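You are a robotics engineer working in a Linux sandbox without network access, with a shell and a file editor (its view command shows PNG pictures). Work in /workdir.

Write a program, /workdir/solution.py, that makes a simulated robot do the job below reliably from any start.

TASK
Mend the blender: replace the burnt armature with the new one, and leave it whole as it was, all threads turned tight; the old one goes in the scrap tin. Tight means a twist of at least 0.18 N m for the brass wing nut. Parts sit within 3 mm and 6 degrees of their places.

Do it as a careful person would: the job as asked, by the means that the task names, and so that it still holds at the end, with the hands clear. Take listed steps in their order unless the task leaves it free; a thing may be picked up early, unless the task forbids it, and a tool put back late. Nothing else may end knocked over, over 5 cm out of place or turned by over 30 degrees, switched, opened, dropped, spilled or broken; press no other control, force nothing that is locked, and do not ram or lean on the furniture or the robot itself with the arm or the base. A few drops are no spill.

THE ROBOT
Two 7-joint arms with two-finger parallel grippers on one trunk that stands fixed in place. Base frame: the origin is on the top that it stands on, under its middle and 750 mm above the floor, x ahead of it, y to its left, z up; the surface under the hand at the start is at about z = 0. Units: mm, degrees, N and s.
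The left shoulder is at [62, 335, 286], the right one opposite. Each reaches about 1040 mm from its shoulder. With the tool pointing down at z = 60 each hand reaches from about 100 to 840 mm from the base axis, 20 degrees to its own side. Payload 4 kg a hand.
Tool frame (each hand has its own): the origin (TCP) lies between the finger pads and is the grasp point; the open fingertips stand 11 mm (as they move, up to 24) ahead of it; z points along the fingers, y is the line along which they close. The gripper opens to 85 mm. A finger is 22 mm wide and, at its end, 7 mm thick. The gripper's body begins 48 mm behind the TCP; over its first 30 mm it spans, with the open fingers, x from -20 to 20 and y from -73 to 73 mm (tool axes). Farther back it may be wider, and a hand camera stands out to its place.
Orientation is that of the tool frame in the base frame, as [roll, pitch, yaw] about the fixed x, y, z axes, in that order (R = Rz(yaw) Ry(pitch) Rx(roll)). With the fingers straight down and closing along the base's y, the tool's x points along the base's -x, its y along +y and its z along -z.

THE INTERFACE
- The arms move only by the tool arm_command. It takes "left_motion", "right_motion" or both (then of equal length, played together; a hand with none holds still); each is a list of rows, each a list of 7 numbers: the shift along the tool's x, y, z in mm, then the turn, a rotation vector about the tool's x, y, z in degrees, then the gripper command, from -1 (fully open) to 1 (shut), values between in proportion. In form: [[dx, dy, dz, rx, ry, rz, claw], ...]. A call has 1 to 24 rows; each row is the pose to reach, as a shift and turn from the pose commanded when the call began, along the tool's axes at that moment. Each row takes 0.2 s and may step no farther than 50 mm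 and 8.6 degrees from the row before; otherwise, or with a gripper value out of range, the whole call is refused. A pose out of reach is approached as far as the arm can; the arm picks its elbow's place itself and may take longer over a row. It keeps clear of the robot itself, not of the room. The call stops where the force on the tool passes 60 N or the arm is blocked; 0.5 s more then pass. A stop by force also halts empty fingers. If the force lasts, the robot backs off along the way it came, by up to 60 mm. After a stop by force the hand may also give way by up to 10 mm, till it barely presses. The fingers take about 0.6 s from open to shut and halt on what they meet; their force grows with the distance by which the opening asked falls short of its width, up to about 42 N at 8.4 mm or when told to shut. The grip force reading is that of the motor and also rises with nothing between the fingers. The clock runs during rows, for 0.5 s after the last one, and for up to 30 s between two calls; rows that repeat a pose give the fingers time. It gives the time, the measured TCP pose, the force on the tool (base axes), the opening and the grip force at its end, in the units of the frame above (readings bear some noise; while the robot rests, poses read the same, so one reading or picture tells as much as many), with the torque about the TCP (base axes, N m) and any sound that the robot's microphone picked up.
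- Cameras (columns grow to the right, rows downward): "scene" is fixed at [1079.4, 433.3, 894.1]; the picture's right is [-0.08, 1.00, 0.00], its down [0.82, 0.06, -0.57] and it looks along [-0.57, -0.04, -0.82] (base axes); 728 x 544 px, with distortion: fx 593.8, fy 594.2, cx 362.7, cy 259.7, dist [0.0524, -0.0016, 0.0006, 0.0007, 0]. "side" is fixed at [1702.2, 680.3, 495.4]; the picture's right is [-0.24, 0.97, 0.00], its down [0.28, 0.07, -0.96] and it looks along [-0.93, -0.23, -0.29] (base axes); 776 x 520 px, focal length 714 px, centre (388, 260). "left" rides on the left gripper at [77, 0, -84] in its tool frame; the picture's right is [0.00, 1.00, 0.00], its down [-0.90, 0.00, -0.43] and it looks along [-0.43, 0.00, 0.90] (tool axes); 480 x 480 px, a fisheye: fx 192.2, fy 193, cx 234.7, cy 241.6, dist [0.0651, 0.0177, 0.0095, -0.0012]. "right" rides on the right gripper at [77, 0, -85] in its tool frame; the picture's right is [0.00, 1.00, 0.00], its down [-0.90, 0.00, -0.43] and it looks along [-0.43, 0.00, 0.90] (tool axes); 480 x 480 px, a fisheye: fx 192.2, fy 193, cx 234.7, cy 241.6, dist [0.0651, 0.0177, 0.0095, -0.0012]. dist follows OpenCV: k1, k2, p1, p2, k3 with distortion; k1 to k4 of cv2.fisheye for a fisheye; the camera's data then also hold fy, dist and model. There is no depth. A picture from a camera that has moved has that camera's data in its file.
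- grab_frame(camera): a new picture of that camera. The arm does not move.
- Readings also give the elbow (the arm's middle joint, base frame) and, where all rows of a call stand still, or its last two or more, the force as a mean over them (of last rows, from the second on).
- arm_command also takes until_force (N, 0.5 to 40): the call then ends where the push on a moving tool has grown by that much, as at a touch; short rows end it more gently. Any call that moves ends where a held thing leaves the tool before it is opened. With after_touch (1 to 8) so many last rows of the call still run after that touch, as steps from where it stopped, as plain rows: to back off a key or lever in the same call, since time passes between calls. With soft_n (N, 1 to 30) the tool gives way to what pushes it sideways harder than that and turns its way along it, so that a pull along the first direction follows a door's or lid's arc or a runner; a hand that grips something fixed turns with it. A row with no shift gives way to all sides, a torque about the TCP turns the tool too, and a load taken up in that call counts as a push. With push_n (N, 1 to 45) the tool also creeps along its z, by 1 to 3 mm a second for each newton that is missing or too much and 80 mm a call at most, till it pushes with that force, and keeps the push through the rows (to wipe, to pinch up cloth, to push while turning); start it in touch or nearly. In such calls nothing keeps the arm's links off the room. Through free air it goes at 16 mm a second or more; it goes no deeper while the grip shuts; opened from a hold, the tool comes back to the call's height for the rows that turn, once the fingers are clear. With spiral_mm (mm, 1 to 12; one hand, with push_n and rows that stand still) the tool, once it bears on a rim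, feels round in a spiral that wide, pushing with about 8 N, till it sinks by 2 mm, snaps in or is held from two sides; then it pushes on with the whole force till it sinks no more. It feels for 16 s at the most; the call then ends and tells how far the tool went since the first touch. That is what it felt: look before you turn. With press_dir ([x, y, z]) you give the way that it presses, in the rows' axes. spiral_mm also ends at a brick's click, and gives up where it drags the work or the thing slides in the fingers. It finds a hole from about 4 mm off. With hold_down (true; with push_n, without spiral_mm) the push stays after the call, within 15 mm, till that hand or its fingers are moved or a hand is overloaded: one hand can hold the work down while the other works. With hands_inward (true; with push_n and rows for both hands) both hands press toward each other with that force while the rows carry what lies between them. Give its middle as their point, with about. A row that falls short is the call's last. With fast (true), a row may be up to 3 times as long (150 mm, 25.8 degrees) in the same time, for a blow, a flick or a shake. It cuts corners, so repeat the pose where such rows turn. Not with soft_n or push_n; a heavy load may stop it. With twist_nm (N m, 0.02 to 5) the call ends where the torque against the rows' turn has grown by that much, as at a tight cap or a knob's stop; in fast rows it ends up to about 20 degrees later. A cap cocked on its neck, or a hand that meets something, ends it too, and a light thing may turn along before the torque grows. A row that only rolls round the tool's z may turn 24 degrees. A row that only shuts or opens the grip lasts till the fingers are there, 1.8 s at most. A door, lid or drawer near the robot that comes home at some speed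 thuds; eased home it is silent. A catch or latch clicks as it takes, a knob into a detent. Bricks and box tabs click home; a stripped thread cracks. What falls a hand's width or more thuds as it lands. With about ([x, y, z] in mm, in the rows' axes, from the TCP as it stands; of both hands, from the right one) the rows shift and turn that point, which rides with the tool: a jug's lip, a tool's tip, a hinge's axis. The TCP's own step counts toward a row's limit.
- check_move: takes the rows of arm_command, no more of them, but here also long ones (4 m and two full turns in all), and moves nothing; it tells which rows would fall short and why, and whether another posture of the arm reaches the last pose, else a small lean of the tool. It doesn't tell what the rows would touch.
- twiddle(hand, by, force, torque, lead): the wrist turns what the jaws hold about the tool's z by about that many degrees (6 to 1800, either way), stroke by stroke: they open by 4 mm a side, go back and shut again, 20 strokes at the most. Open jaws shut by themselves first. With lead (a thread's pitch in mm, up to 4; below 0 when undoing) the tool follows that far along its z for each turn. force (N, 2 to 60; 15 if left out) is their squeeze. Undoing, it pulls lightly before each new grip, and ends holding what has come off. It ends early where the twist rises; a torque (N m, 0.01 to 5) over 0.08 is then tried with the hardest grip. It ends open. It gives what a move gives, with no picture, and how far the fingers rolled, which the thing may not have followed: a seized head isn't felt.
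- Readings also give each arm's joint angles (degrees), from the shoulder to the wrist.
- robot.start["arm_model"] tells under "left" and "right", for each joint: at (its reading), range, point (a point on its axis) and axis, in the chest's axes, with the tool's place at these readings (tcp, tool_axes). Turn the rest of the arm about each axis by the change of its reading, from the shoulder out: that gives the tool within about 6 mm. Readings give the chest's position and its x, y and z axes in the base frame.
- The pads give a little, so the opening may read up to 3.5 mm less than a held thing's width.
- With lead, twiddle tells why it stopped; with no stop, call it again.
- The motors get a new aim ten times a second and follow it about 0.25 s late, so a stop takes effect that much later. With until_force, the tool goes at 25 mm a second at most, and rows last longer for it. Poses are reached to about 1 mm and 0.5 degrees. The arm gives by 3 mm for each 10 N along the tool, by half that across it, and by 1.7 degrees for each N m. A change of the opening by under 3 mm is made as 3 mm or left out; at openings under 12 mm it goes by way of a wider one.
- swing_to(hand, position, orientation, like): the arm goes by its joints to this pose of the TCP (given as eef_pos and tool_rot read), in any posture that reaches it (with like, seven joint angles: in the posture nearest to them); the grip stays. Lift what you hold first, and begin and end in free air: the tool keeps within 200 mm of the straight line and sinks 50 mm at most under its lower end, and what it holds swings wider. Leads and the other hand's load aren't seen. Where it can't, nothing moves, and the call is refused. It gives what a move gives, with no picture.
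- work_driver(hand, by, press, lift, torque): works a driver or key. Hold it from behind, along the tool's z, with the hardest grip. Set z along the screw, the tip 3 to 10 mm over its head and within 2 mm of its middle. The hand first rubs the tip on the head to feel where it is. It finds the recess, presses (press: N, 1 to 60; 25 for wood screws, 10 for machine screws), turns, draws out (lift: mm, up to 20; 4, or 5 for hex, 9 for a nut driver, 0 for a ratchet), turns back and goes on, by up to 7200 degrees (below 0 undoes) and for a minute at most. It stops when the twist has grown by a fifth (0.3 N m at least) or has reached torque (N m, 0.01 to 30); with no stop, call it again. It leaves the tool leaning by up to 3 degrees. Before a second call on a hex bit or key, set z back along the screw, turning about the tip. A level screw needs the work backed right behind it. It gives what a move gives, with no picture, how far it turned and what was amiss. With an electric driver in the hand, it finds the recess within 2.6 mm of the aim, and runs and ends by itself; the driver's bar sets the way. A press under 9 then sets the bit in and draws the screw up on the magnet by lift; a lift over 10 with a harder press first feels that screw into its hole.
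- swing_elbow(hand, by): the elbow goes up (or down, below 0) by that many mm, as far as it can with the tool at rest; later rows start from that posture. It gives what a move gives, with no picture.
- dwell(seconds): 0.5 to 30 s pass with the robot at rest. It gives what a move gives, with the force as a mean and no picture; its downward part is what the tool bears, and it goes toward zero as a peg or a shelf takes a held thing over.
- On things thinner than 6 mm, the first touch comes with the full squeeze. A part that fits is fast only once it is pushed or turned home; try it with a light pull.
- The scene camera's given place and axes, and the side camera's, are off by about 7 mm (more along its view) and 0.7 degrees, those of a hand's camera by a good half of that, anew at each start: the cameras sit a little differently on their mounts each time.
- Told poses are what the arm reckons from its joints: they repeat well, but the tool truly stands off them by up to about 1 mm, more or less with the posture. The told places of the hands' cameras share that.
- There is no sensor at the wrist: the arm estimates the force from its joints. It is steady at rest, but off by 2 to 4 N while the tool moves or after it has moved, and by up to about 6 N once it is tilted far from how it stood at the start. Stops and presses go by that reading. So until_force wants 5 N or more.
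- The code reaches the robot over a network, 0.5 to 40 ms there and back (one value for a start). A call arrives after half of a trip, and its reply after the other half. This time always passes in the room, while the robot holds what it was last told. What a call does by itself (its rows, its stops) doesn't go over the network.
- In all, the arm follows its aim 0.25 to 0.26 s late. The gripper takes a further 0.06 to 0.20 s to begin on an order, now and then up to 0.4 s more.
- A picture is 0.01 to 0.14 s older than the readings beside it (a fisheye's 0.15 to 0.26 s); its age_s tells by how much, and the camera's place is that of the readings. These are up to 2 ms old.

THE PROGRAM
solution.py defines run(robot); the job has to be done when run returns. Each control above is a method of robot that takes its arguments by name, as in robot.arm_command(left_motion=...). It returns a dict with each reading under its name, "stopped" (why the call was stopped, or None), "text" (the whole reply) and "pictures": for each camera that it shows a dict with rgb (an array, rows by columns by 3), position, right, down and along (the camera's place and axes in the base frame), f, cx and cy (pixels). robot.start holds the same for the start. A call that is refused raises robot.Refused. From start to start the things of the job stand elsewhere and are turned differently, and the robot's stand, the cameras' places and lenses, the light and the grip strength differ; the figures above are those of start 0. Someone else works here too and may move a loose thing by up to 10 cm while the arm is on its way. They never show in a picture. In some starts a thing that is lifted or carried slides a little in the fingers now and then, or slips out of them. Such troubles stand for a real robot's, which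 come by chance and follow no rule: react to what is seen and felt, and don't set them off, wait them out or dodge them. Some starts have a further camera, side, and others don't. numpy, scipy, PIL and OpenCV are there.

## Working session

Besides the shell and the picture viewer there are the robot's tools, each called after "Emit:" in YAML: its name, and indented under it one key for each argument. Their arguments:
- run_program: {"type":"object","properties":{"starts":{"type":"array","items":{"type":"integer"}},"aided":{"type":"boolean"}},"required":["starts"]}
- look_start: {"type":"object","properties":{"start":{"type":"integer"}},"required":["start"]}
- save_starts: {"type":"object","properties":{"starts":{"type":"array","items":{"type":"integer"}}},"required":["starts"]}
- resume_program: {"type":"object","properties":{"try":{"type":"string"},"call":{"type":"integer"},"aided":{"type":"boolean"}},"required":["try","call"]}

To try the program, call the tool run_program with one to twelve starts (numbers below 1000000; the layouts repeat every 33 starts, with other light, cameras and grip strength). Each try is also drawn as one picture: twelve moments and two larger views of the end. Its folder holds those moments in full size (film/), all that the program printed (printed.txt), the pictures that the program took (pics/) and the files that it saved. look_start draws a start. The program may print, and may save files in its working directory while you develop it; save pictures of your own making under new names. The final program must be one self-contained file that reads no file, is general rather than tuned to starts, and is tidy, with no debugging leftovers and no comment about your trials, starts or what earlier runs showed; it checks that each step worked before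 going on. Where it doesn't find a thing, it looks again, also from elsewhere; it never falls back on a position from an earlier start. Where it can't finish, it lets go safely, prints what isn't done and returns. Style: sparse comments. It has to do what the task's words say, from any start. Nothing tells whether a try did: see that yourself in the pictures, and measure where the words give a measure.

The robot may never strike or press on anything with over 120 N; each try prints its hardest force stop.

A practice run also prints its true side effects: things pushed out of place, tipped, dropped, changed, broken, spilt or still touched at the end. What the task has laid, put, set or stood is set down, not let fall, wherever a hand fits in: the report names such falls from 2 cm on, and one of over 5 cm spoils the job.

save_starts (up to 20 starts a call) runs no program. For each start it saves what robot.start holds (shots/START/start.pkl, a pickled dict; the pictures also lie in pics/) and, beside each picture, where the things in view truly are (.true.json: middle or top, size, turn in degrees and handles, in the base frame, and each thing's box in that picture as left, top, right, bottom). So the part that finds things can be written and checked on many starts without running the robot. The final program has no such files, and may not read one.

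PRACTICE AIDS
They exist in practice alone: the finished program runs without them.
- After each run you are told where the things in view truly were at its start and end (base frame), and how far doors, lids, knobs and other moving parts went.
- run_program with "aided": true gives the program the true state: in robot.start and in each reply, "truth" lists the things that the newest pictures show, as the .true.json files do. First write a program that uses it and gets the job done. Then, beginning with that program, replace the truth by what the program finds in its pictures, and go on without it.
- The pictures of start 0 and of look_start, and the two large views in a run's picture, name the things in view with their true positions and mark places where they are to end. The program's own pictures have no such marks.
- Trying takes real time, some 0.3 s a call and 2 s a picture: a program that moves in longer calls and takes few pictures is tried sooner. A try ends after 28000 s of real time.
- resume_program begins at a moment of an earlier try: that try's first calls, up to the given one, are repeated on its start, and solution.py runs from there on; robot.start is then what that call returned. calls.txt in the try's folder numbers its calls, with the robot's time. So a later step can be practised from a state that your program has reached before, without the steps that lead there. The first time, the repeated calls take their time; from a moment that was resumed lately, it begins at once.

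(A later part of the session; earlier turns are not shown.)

View /workdir/pics/m0.png

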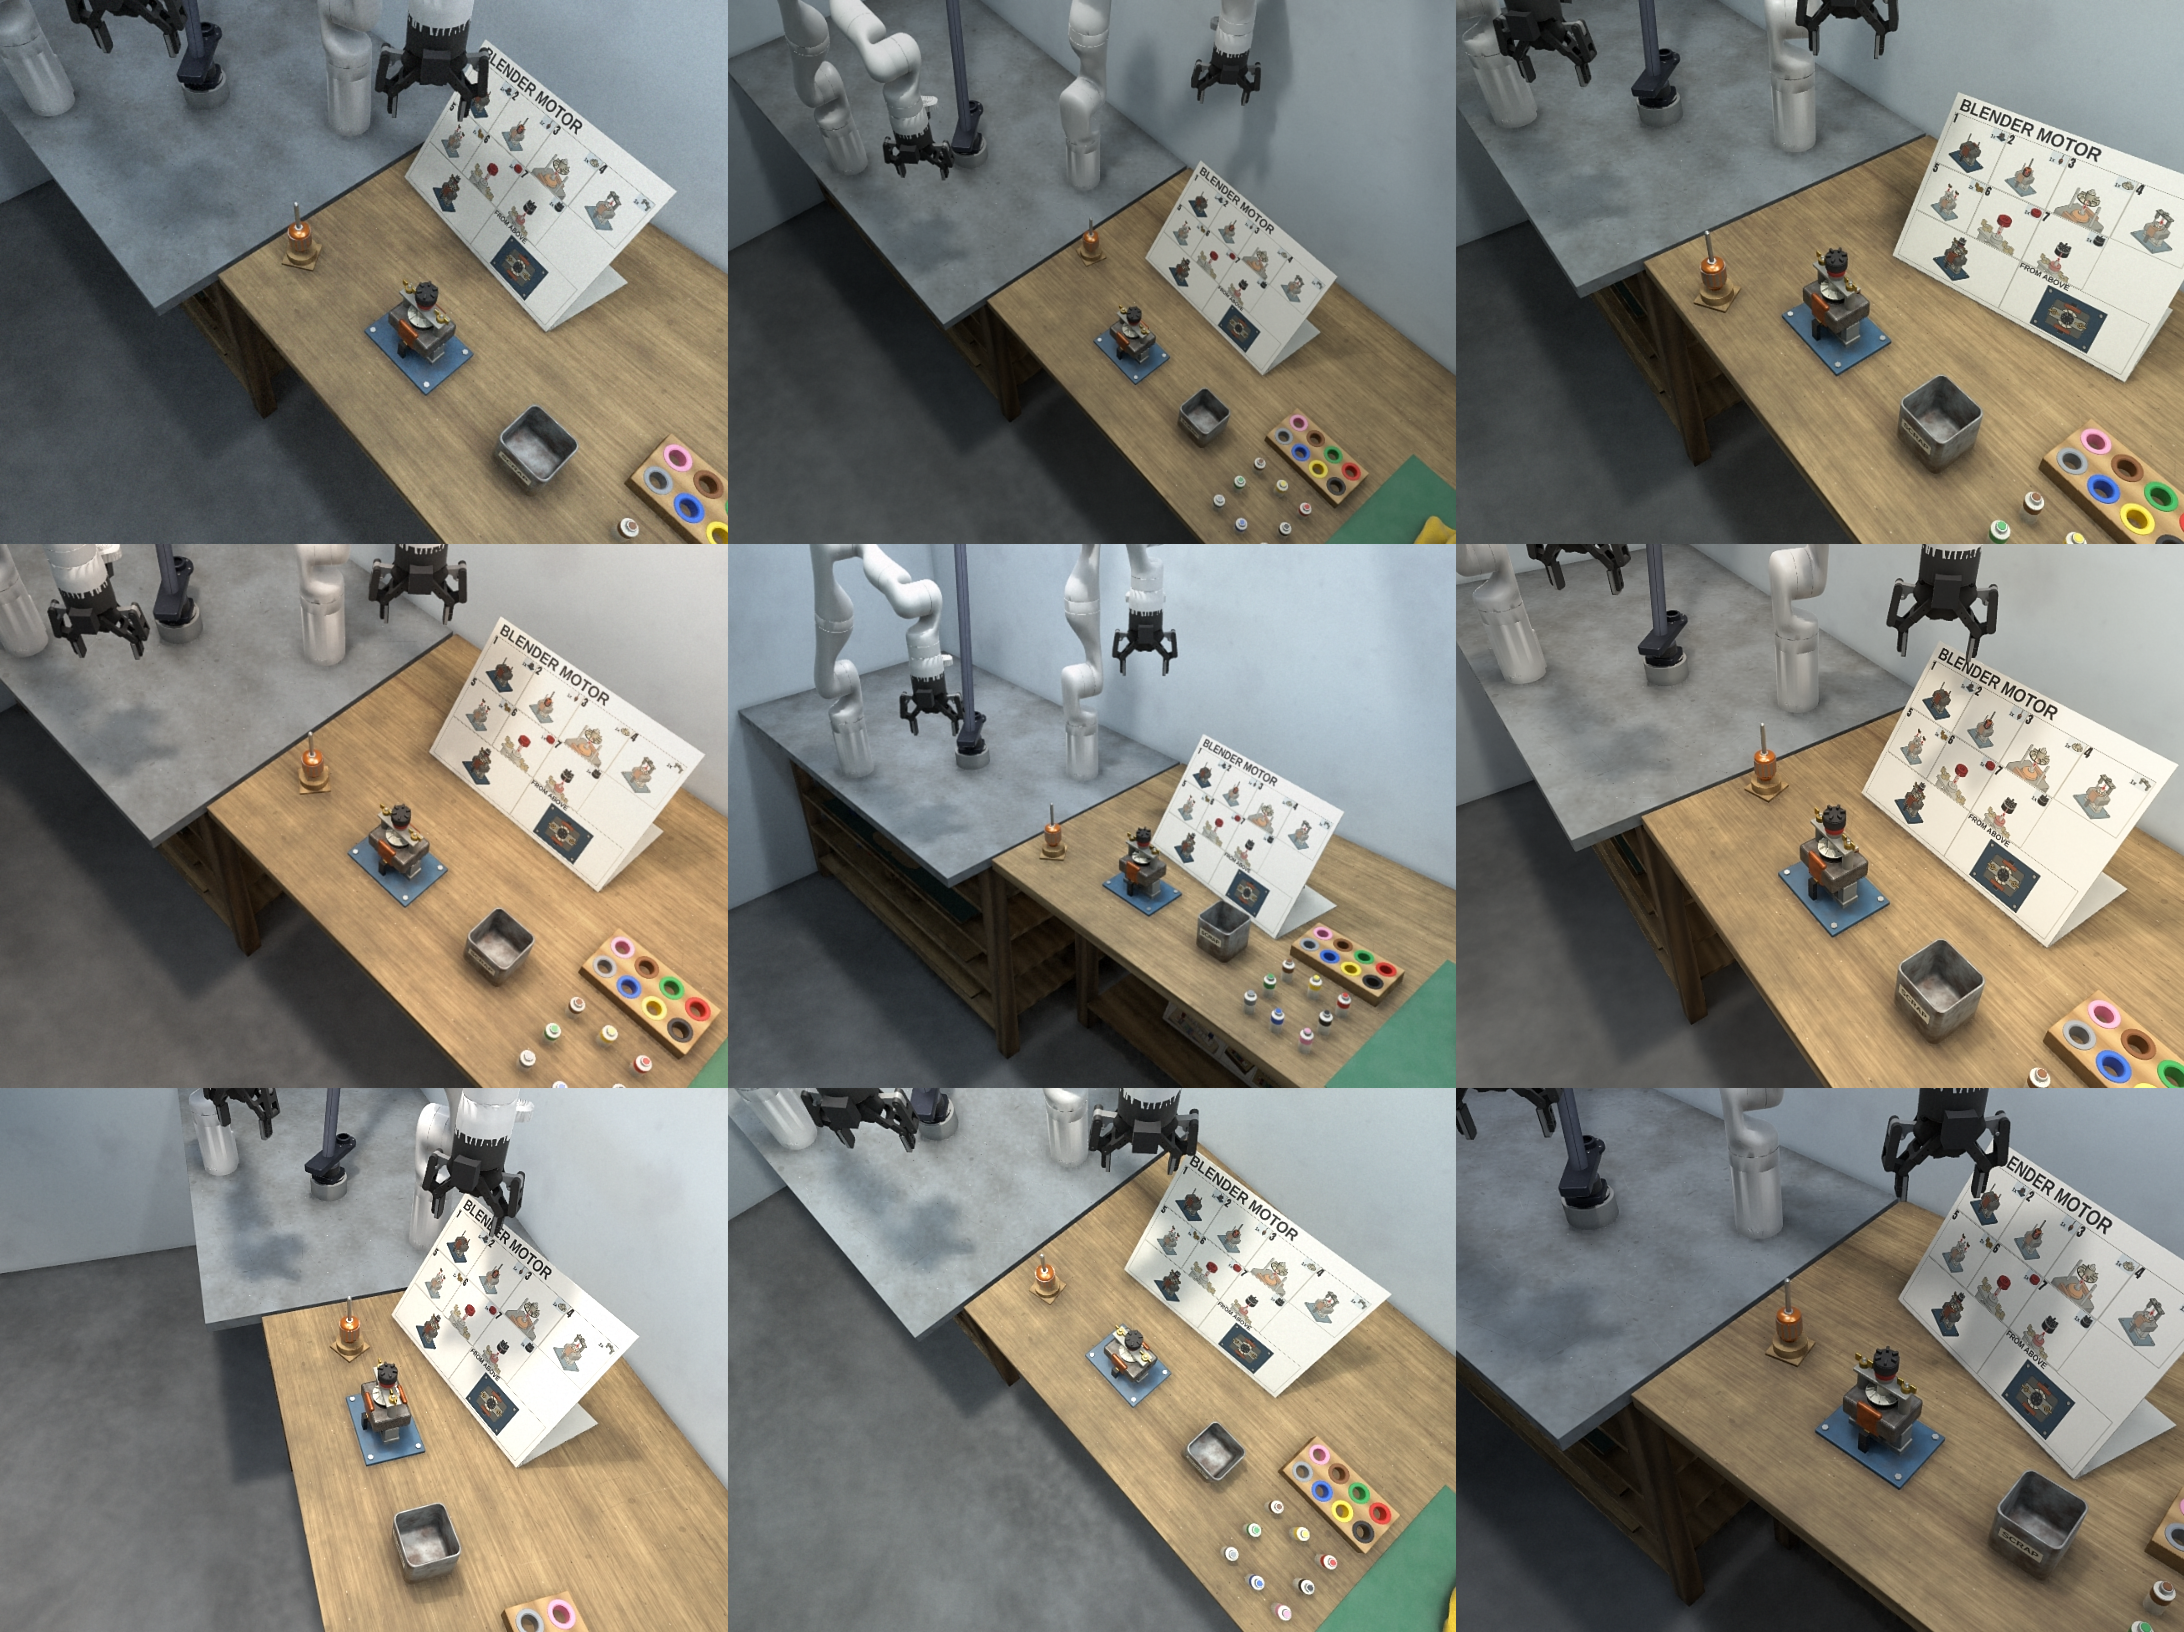

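```bash
mkdir -p /workdir/dev; cd /workdir; cat > dev/base.py <<'EOF'
import numpy as np, cv2, pickle
from scipy.spatial.transform import Rotation as Rot

def unit(v):
    v=np.asarray(v,float); return v/np.linalg.norm(v)
def down(yaw):
    """tool pointing down; yaw 0: tool x along base -x"""
    return Rot.from_euler('z',yaw,degrees=True).as_matrix()@np.diag([-1.,1,-1])
def claw(w): return float(np.clip(1-2*w/85.,-1,1))
class Arm:
    def __init__(s,robot,side='left'):
        s.r=robot; s.side=side; s.last=robot.start
        s.sync(); s.g=claw(s.last[side+'_opening'])
        if s.last[side+'_grasp_force']>5: s.g=1.0
    def get(s,k): return np.array(s.last[s.side+'_'+k],float)
    def meas(s):
        return s.get('eef_pos'), Rot.from_euler('xyz',s.get('tool_rot'),degrees=True).as_matrix()
    def sync(s): s.p,s.R=s.meas()
    def log(s,tag=''):
        l=s.last
        print(tag,'t',l['t'],'p',s.get('eef_pos'),'rot',s.get('tool_rot'),'F',s.get('ft_force'),'T',s.get('wrist_torque'),'open',s.get('opening'),'gf',s.get('grasp_force'),'stop',l['stopped'], l.get('sound',''))
    def play(s,poses,**kw):
        for i in range(0,len(poses),24):
            ch=poses[i:i+24]
            rows=[[*map(float,s.R.T@(p-s.p)),*map(float,Rot.from_matrix(s.R.T@R).as_rotvec(degrees=True)),float(g)] for p,R,g in ch]
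            s.last=s.r.arm_command(**{s.side+'_motion':rows},**kw)
            s.p,s.R,s.g=ch[-1]
            if s.last['stopped'] or 'push_n' in kw or 'soft_n' in kw:
                s.sync()
                if s.last['stopped']: break
        return s.last
    def move(s,p=None,R=None,w=None,step=40,astep=8,hold=0,**kw):
        p=s.p if p is None else np.array(p,float); R=s.R if R is None else R
        g=s.g if w is None else claw(w)
        rv=Rot.from_matrix(s.R.T@R).as_rotvec()
        n=max(1,int(np.ceil(max(np.linalg.norm(p-s.p)/step,np.degrees(np.linalg.norm(rv))/astep))))
        poses=[(s.p+(p-s.p)*k/n,s.R@Rot.from_rotvec(rv*k/n).as_matrix(),g) for k in range(1,n+1)]
        return s.play(poses+[poses[-1]]*hold,**kw)
CAMP=np.array([77,0,-84.]); CAMR=np.array([[0,1,0],[-.9026,0,-.4305],[-.4305,0,.9026]]).T
def campose(eye,target,right=None):
    a=unit(np.array(target,float)-eye)
    r=unit(np.cross(a,[0,0,1])) if right is None else unit(right-a*(a@right))
    d=np.cross(a,r)
    R=np.c_[r,d,a]@CAMR.T
    R=Rot.from_matrix(R).as_matrix()
    return np.array(eye)-R@CAMP,R
def pol(a): return np.array([np.cos(np.radians(a)),np.sin(np.radians(a)),0])
Z=np.array([0,0,1.])
EOF
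cat > dev/e1.py <<'EOF'
def run(robot):
    a=Arm(robot)
    M=np.array([595,494,0.])
    # leaflet
    L=np.array([331,659,133.]); n=pol(37-90)
    u=pol(37)
    for du,dz in [(-120,30),(0,30),(120,30),(-80,-30),(40,-30)]:
        tgt=L+u*du+Z*dz-n*dz*0.7
        p,R=campose(tgt+unit(n*0.75+Z*0.66)*165,tgt)
        print(p)
        a.move(p+Z*0,R,hold=1); a.log('leaf')
    print(a.last['text']); print(a.last.keys(), a.last['pictures'].keys())
    a.move(a.p*[1,1,0]+Z*300); 
    a.move(M+Z*260,down(45),hold=1); a.log()
    a.move(M+Z*200,down(45),hold=1); a.log()
    a.move(M+Z*200,down(-45),hold=1); a.log()
    a.move(M+Z*200+pol(-45)*77,down(-45),hold=1); a.log()
    a.move(M+Z*200,down(45),hold=1); a.log()
    a.move(M+Z*200,down(135),hold=1); a.log()
    a.move(M+Z*200-pol(135)*80,down(135),hold=1); a.log()
    for h,el in [(140,35),(110,15)]:
        p,R=campose(M+Z*h+(-pol(135)*np.cos(np.radians(el))+Z*np.sin(np.radians(el)))*190,M+Z*h)
        print(p)
        a.move(p,R,hold=1); a.log()
EOF
cat dev/base.py dev/e1.py > solution.py
```

```text
(no output)
```

Emit:
run_program:
  starts: [0]
  aided: true

```text
start 0: the program ran to its end; ended at 29 s after 15 calls; force stops 0; side effects: none; picture: runs/003_start0/film.png
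truly, at the start (base frame, mm): new armature middle [430.0, 277.0, 78.0], turned 80.0 degrees; cream cooling fan middle [595.0, 494.0, 106.0], turned 45.0 degrees; top bracket middle [595.0, 494.0, 108.0], turned 45.0 degrees; red water slinger middle [595.0, 494.0, 138.0], turned 45.0 degrees; black jar coupler middle [595.0, 494.0, 155.0], turned 45.0 degrees; brass wing nut middle [571.0, 470.0, 132.0], turned 45.0 degrees; brass wing nut middle [619.0, 518.0, 132.0], turned 45.0 degrees; burnt armature middle [595.0, 494.0, 90.0], turned 45.0 degrees; mixer tray top [771.0, 657.0, 4.0], turned 45.0 degrees; blender leaflet middle [331.0, 659.0, 133.0], turned 37.0 degrees; blender motor frame middle [595.0, 494.0, 69.0], turned 45.0 degrees; wooden armature block middle [430.0, 277.0, 12.0], turned 80.0 degrees
truly, at the end (base frame, mm): new armature middle [430.0, 277.0, 78.0], turned 80.0 degrees; cream cooling fan middle [595.0, 494.0, 106.0], turned 45.0 degrees; top bracket middle [595.0, 494.0, 108.0], turned 45.0 degrees; red water slinger middle [595.0, 494.0, 138.0], turned 45.0 degrees; black jar coupler middle [595.0, 494.0, 155.0], turned 45.0 degrees; brass wing nut middle [571.0, 470.0, 132.0], turned 45.0 degrees; brass wing nut middle [619.0, 518.0, 132.0], turned 45.0 degrees; burnt armature middle [595.0, 494.0, 90.0], turned 45.0 degrees; mixer tray top [771.0, 657.0, 4.0], turned 45.0 degrees; blender motor frame middle [595.0, 494.0, 69.0], turned 45.0 degrees; wooden armature block middle [430.0, 277.0, 12.0], turned 80.0 degrees; blender leaflet middle [331.0, 659.0, 133.0], turned 37.0 degrees; scrap tin middle [771.0, 657.0, 40.0], turned 45.0 degrees
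F [-0.8 -2.4  4.1] T [-0.41 -0.47 -0.16] open 85.2 gf 0.1 stop None 
t: 10.2
left_eef_pos: [414.6, 615.6, 114.9]
left_tool_rot: [-179.9, -74.1, 127.0]
left_ft_force: [-0.8, -2.4, 4.1]
left_wrist_torque: [-0.41, -0.47, -0.16]
left_opening: 85.2
left_grasp_force: 0.1
left_joint angles: [10.0, 66.4, 26.6, 86.5, 37.8, 77.4, -141.4]
left_elbow: [442.0, 269.1, 451.8]
right_eef_pos: [369.1, 72.1, 385.7]
right_tool_rot: [-180.0, 0.0, -180.0]
right_ft_force: [-0.1, -0.2, 0.0]
right_wrist_torque: [0.03, -0.01, -0.02]
right_opening: 85.2
right_grasp_force: 0.2
right_joint angles: [52.3, 27.5, 0.0, 55.9, 0.0, 96.5, 127.7]
right_elbow: [182.9, -179.0, 659.1]
left joints allow a turn about the tool's z of: [340.0, -110.0]
chest position: [-0.2, -0.1, 285.9]
chest axes: [[1.0, 0.0, 0.0], [0.0, 1.0, 0.0], [0.0, 0.0, 1.0]]
dict_keys(['stopped', 'text', 't', 'left_eef_pos', 'left_tool_rot', 'left_ft_force', 'left_wrist_torque', 'left_opening', 'left_grasp_force', 'left_joint angles', 'left_elbow', 'right_eef_pos', 'right_tool_rot', 'right_ft_force', 'right_wrist_torque', 'right_opening', 'right_grasp_force', 'right_joint angles', 'right_elbow', "left joints allow a turn about the tool's z of", 'chest position', 'chest axes', 'truth', 'pictures']) dict_keys([])
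 t 15.7 p [595.6 494.5 260.5] rot [ 1.80e+02  1.00e-01 -1.35e+02] F [0.1 0.1 1. ] T [-0.35  0.01 -0.1 ] open 85.2 gf 0.0 stop None 
 t 16.8 p [594.7 494.  200. ] rot [-180.     0.  -135.1] F [-0.2  0.2  1.8] T [-0.14 -0.01  0.07] open 85.2 gf 0.1 stop None 
 t 19.9 p [594.9 494.2 200.5] rot [-1.798e+02  1.000e-01  1.350e+02] F [0.9 0.  0.5] T [-0.04  0.2  -0.07] open 85.2 gf 0.0 stop None 
 t 21.2 p [649.  439.3 200.1] rot [179.9   0.  135. ] F [0.5 0.5 0.8] T [-0.23  0.07 -0.07] open 85.2 gf 0.1 stop None 
 t 24.3 p [594.9 493.8 200.3] rot [ 1.799e+02  1.000e-01 -1.348e+02] F [ 0.6 -1.5  1.7] T [ 0.16  0.06 -0.09] open 85.2 gf 0.1 stop None 
 t 25.8 p [593.1 494.8 199.7] rot [ 1.80e+02  1.00e-01 -1.22e+02] F [0.4 0.7 1.6] T [-0.14  0.1  -0.15] open 85.2 gf 0.1 stop None 
 t 26.9 p [551.  426.3 200. ] rot [-179.9    0.2 -122.1] F [0.9 0.  1.4] T [-0.12  0.29 -0.08] open 85.2 gf 0.0 stop None 
[655.45835952 433.54164048 159.17038587]
 t 27.9 p [549.9 425.7 197.1] rot [-172.2   -0.4 -112.8] F [0.5 0.4 0.5] T [-0.12  0.1  -0.11] open 85.2 gf 0.1 stop None 
[656.44853172 432.55146828  98.77119492]
 t 28.8 p [556.1 444.4 193.4] rot [-171.6   -7.  -114.1] F [ 0.5 -0.5 -0.7] T [-0.14  0.19 -0.04] open 85.2 gf 0.0 stop None
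```

```bash
cd /workdir; ls -R runs/003_start0 | head -40; cat runs/003_start0/calls.txt | cut -c1-200; head -20 runs/003_start0/printed.txt
```

```text
runs/003_start0:
calls.txt
film
film.png
pics
printed.txt
solution.py

runs/003_start0/film:
00_0s.png
01_0s.png
02_5s.png
03_5s.png
04_12s.png
05_12s.png
06_20s.png
07_20s.png
08_26s.png
09_26s.png
10_29s.png
11_29s.png

runs/003_start0/pics:
000_left.json
000_left.png
000_right.json
000_right.png
000_scene.json
000_scene.png
000_side.json
000_side.png
1 4.1 s arm_command
2 5.5 s arm_command
3 7.0 s arm_command
4 8.9 s arm_command
5 10.2 s arm_command
6 11.9 s arm_command
7 15.7 s arm_command
8 16.8 s arm_command
9 19.9 s arm_command
10 21.2 s arm_command
11 24.3 s arm_command
12 25.8 s arm_command
13 26.9 s arm_command
14 27.9 s arm_command
15 28.8 s arm_command
[261.09562248 552.36942527 174.99041662]
leaf t 4.1 p [261.3 552.5 175.1] rot [180.  -74.  127.1] F [-0.5 -1.7  3.6] T [-0.13 -0.45 -0.11] open 85.2 gf 0.0 stop None 
[356.93188368 624.58722804 174.99041662]
leaf t 5.5 p [356.8 624.8 174.9] rot [-179.8  -74.1  127. ] F [-0.7 -1.4  4.1] T [-0.32 -0.5  -0.06] open 85.2 gf 0.0 stop None 
[452.76814489 696.80503082 174.99041662]
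leaf t 7.0 p [453.  697.2 175.2] rot [-179.8  -74.1  127. ] F [ 0.2 -2.   3.7] T [-0.32 -0.48 -0.13] open 85.2 gf 0.0 stop None 
[318.31727385 542.89933477 114.99041662]
leaf t 8.9 p [318.3 542.6 115.4] rot [180.  -74.1 127. ] F [-0.7 -1.1  3.3] T [-0.11 -0.23 -0.05] open 85.2 gf 0.0 stop None 
[414.15353506 615.11713755 114.99041662]
leaf t 10.2 p [414.6 615.6 114.9] rot [-179.9  -74.1  127. ] F [-0.8 -2.4  4.1] T [-0.41 -0.47 -0.16] open 85.2 gf 0.1 stop None 
t: 10.2
left_eef_pos: [414.6, 615.6, 114.9]
left_tool_rot: [-179.9, -74.1, 127.0]
left_ft_force: [-0.8, -2.4, 4.1]
left_wrist_torque: [-0.41, -0.47, -0.16]
left_opening: 85.2
left_grasp_force: 0.1
left_joint angles: [10.0, 66.4, 26.6, 86.5, 37.8, 77.4, -141.4]
left_elbow: [442.0, 269.1, 451.8]
right_eef_pos: [369.1, 72.1, 385.7]
```

View /workdir/runs/003_start0/film.png

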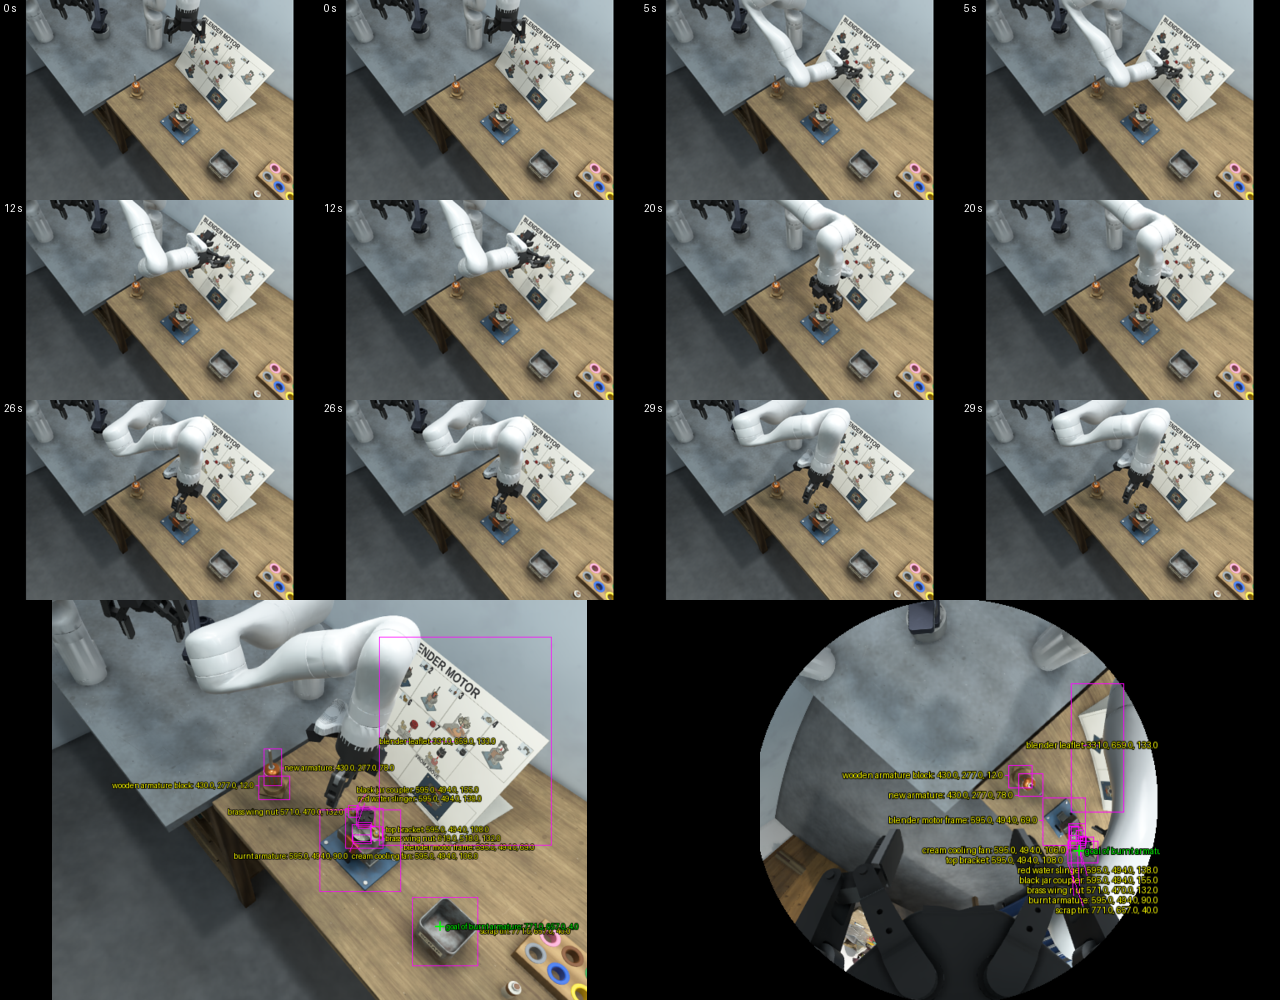

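```bash
cd /workdir; cat >> dev/base.py <<'EOF'
np.set_printoptions(suppress=True,precision=2,linewidth=200)
def _shot(s,cam=None):
    r=s.r.grab_frame(camera=cam or s.side); s.lastshot=r
    return r['pictures'][cam or s.side]
Arm.shot=_shot
EOF
cat > dev/e1.py <<'EOF'
def run(robot):
    a=Arm(robot)
    M=np.array([595,494,0.])
    L=np.array([331,659,133.]); n=pol(37-90)
    u=pol(37)
    for du,dz in [(-120,50),(0,50),(120,50),(-80,-30),(40,-30)]:
        tgt=L+u*du+Z*dz-n*dz*0.7
        p,R=campose(tgt+unit(n*0.75+Z*0.66)*150,tgt)
        a.move(p+Z*0,R,hold=1); a.shot()
    print(a.lastshot.keys(), a.lastshot['text'])
    a.move(a.p*[1,1,0]+Z*300+n*60); 
    a.move(M+Z*260,down(45),hold=1); a.shot()
    a.move(M+Z*185,down(45),hold=1); a.shot()
    a.move(M+Z*185,down(-45),hold=1); a.shot()
    a.move(M+Z*185+pol(-45)*77,down(-45),hold=1); a.shot()
    a.move(M+Z*185,down(-135),hold=1); a.shot()
    a.move(M+Z*185,down(135),hold=1); a.shot()
    a.move(M+Z*200-pol(135)*130,down(135),hold=1); a.log()
    for h,el,d in [(140,35,120),(110,15,150),(70,15,170)]:
        p,R=campose(M+Z*h+(-pol(135)*np.cos(np.radians(el))+Z*np.sin(np.radians(el)))*d,M+Z*h)
        print(p)
        a.move(p,R,hold=1); a.log(); a.shot()
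EOF
cat dev/base.py dev/e1.py > solution.py
cat > dev/mont.py <<'EOF'
import sys
from PIL import Image
# usage: mont.py out cols scale [crop=l,t,r,b] files...
out,cols,sc=sys.argv[1],int(sys.argv[2]),float(sys.argv[3]); fs=sys.argv[4:]
crop=None
if fs[0].startswith('crop='): crop=tuple(map(int,fs[0][5:].split(','))); fs=fs[1:]
ims=[Image.open(f).convert('RGB') for f in fs]
if crop: ims=[i.crop(crop) for i in ims]
ims=[i.resize((int(i.width*sc),int(i.height*sc)),Image.LANCZOS) for i in ims]
w=max(i.width for i in ims);h=max(i.height for i in ims)
m=Image.new('RGB',(w*cols,h*((len(ims)+cols-1)//cols)))
for k,i in enumerate(ims): m.paste(i,(k%cols*w,k//cols*h))
m.save(out)
EOF
```

```text
(no output)
```

Emit:
run_program:
  starts: [0]
  aided: true

```text
start 0: the program ran to its end; ended at 41 s after 30 calls; force stops 0; side effects: none; picture: runs/004_start0/film.png
truly, at the start (base frame, mm): new armature middle [430.0, 277.0, 78.0], turned 80.0 degrees; cream cooling fan middle [595.0, 494.0, 106.0], turned 45.0 degrees; top bracket middle [595.0, 494.0, 108.0], turned 45.0 degrees; red water slinger middle [595.0, 494.0, 138.0], turned 45.0 degrees; black jar coupler middle [595.0, 494.0, 155.0], turned 45.0 degrees; brass wing nut middle [571.0, 470.0, 132.0], turned 45.0 degrees; brass wing nut middle [619.0, 518.0, 132.0], turned 45.0 degrees; burnt armature middle [595.0, 494.0, 90.0], turned 45.0 degrees; mixer tray top [771.0, 657.0, 4.0], turned 45.0 degrees; blender leaflet middle [331.0, 659.0, 133.0], turned 37.0 degrees; blender motor frame middle [595.0, 494.0, 69.0], turned 45.0 degrees; wooden armature block middle [430.0, 277.0, 12.0], turned 80.0 degrees
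truly, at the end (base frame, mm): new armature middle [430.0, 277.0, 78.0], turned 80.0 degrees; cream cooling fan middle [595.0, 494.0, 106.0], turned 45.0 degrees; top bracket middle [595.0, 494.0, 108.0], turned 45.0 degrees; red water slinger middle [595.0, 494.0, 138.0], turned 45.0 degrees; black jar coupler middle [595.0, 494.0, 155.0], turned 45.0 degrees; brass wing nut middle [571.0, 470.0, 132.0], turned 45.0 degrees; brass wing nut middle [619.0, 518.0, 132.0], turned 45.0 degrees; burnt armature middle [595.0, 494.0, 90.0], turned 45.0 degrees; mixer tray top [771.0, 657.0, 4.0], turned 45.0 degrees; blender motor frame middle [595.0, 494.0, 69.0], turned 45.0 degrees; scrap tin middle [771.0, 657.0, 40.0], turned 45.0 degrees; wooden armature block middle [430.0, 277.0, 12.0], turned 80.0 degrees; blender leaflet middle [331.0, 659.0, 133.0], turned 37.0 degrees; green bottle fuse middle [902.0, 731.0, 25.0], turned 45.0 degrees; grey bottle fuse middle [945.0, 689.0, 25.0], turned 45.0 degrees; brown bottle fuse middle [860.0, 774.0, 25.0], turned 45.0 degrees
dict_keys(['stopped', 'text', 'taken', 'truth', 'pictures']) taken
 t 30.6 p [686.7 402.1 199.8] rot [-180.     0.2  -44.8] F [-1.2 -0.6  1.3] T [-0.06 -0.02 -0.09] open 85.2 gf 0.1 stop None 
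[614.91 474.09 119.02]
 t 38.2 p [624.6 463.8 130.3] rot [-127.3  -70.2   64.6] F [-1.8 -1.2  4.2] T [-0.33 -0.58 -0.29] open 85.2 gf 0.1 stop None 
[629.13 459.87  88.42]
 t 39.8 p [626.7 450.3 117.5] rot [-100.2  -74.3   34.1] F [-1.1 -1.4  3.7] T [-0.3  -0.14 -0.16] open 85.2 gf 0.1 stop None 
[642.79 446.21  53.59]
 t 41.1 p [625.4 444.2 110.3] rot [-100.4  -74.4   33.9] F [-1.7 -1.7  4.8] T [-0.4  -0.15 -0.32] open 85.2 gf 0.2 stop None
```

```bash
cd /workdir; ls runs/004_start0/pics | grep png; P=runs/004_start0/pics; python3 dev/mont.py pics/a.png 3 1.6 crop=30,0,450,360 $(ls $P/*left.png | sed -n 2,6p);  python3 dev/mont.py pics/b.png 3 1.6 crop=60,60,420,420 $(ls $P/*left.png | sed -n 7,15p)
```

```text
000_left.png
000_right.png
000_scene.png
000_side.png
002_left.png
005_left.png
007_left.png
009_left.png
011_left.png
015_left.png
017_left.png
020_left.png
022_left.png
025_left.png
027_left.png
031_left.png
033_left.png
035_left.png
```

View /workdir/pics/a.png

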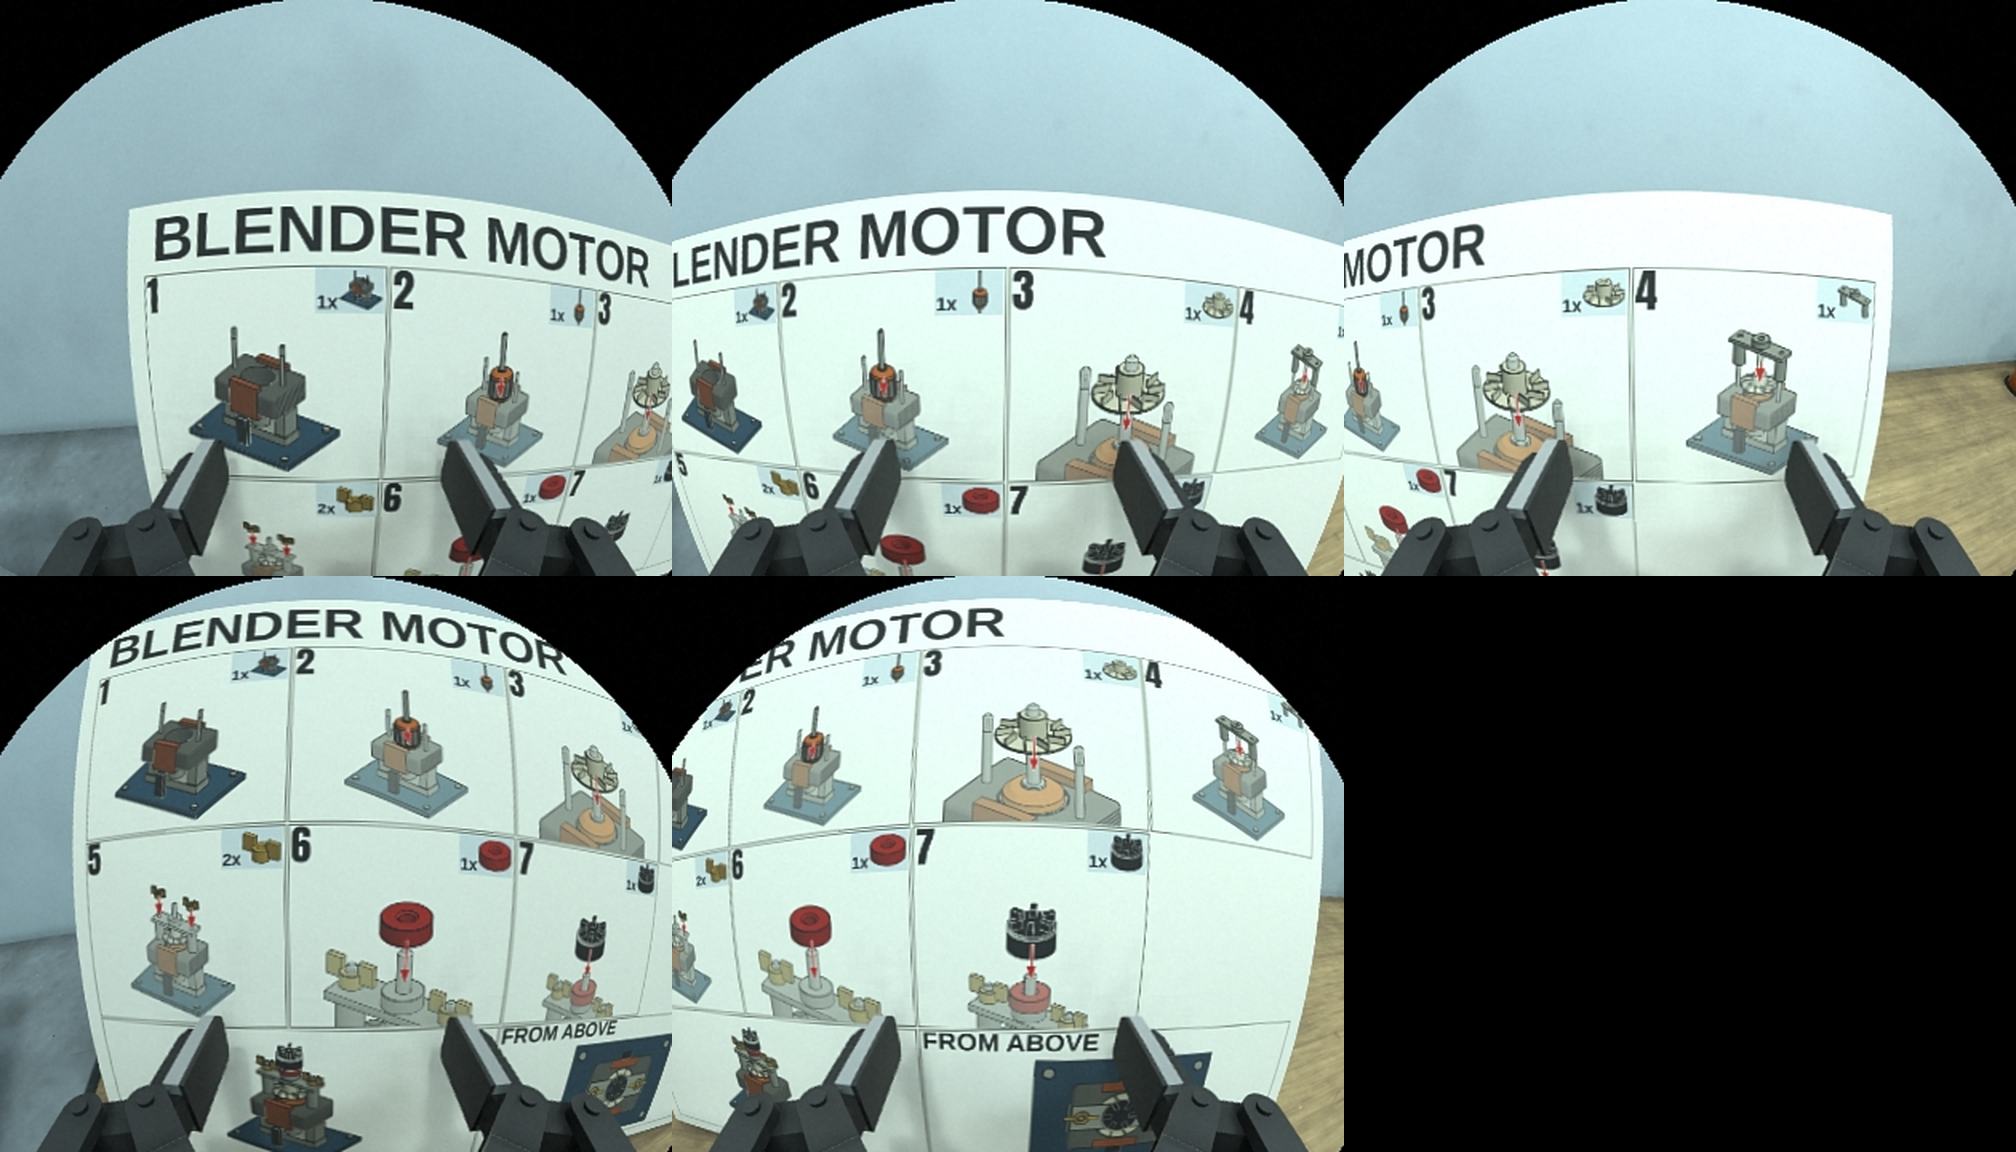

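View /workdir/pics/b.png

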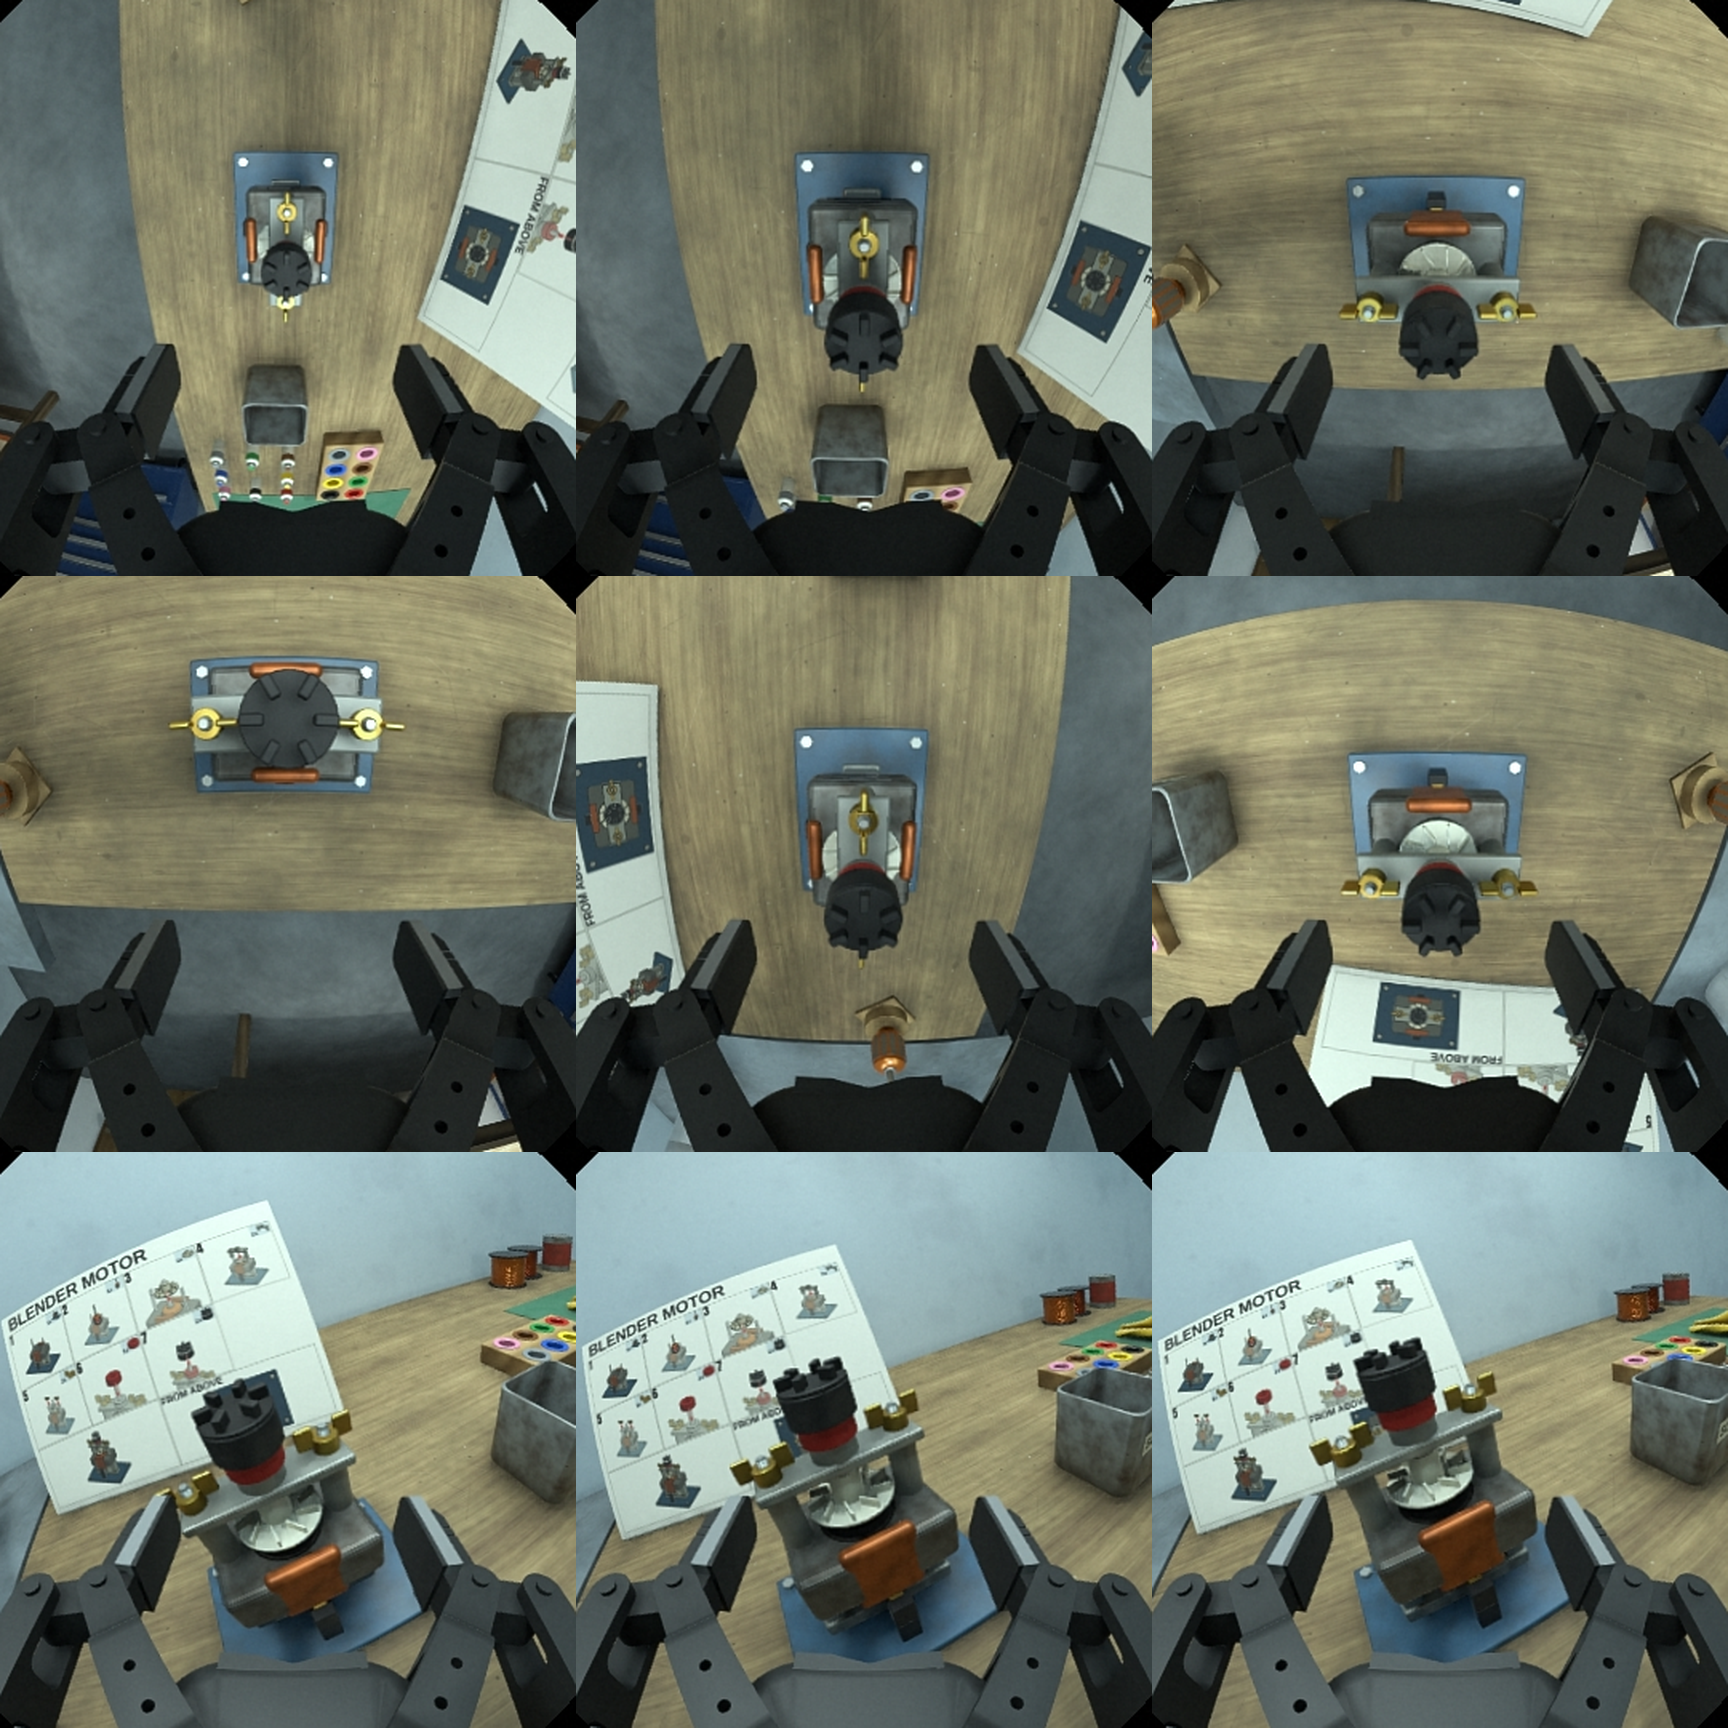

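```bash
cd /workdir; cat >> dev/base.py <<'EOF'
def tip(w): return 11+np.sqrt(55**2-(35.465-(85-w)/2)**2)-42.04
def _tr(s,*names):
    s.shot()
    for t in s.lastshot.get('truth',{}).get('things',[]) if isinstance(s.lastshot.get('truth'),dict) else s.lastshot.get('truth',[]):
        if any(n in t['name'] for n in names): print('    ',{k:v for k,v in t.items() if k not in('box','boxes')})
Arm.tr=_tr
def _grip(s,w): return s.move(w=w,hold=0)
Arm.grip=_grip
def _turn(s,deg,dz=0,step=20,**kw):
    n=int(np.ceil(abs(deg)/step))
    return s.play([(s.p+Z*dz*k/n,Rot.from_euler('z',deg*k/n,degrees=True).as_matrix()@s.R,s.g) for k in range(1,n+1)],**kw)
Arm.turn=_turn
def _extra(s):
    std=('t','left_','right_','chest','left joints','right joints')
    print('   extra:',[l for l in s.last['text'].split('\n') if not (l.startswith(std[1:]) or l.startswith('t:'))])
Arm.extra=_extra
M=np.array([595,494,0.]); U=pol(45); V=pol(135)
EOF
cat > dev/e2.py <<'EOF'
def run(robot):
    a=Arm(robot)
    a.move(M+Z*260,down(-135)); 
    a.move(M+Z*200,w=50,hold=1); a.tr('coupler')
    a.move(M+Z*169,step=10,hold=2); a.log('down')
    a.grip(0); a.log('grip'); a.move(hold=2); a.log('held'); a.tr('coupler')
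    for k in range(8):
        a.move(a.p+Z*2,step=1,hold=2); a.log('pull'); a.extra()
    a.tr('coupler','burnt','slinger')
    a.move(M+Z*200,step=5,hold=2); a.log('up'); a.tr('coupler','burnt','slinger')
EOF
cat dev/base.py dev/e2.py > solution.py
```

```text
(no output)
```

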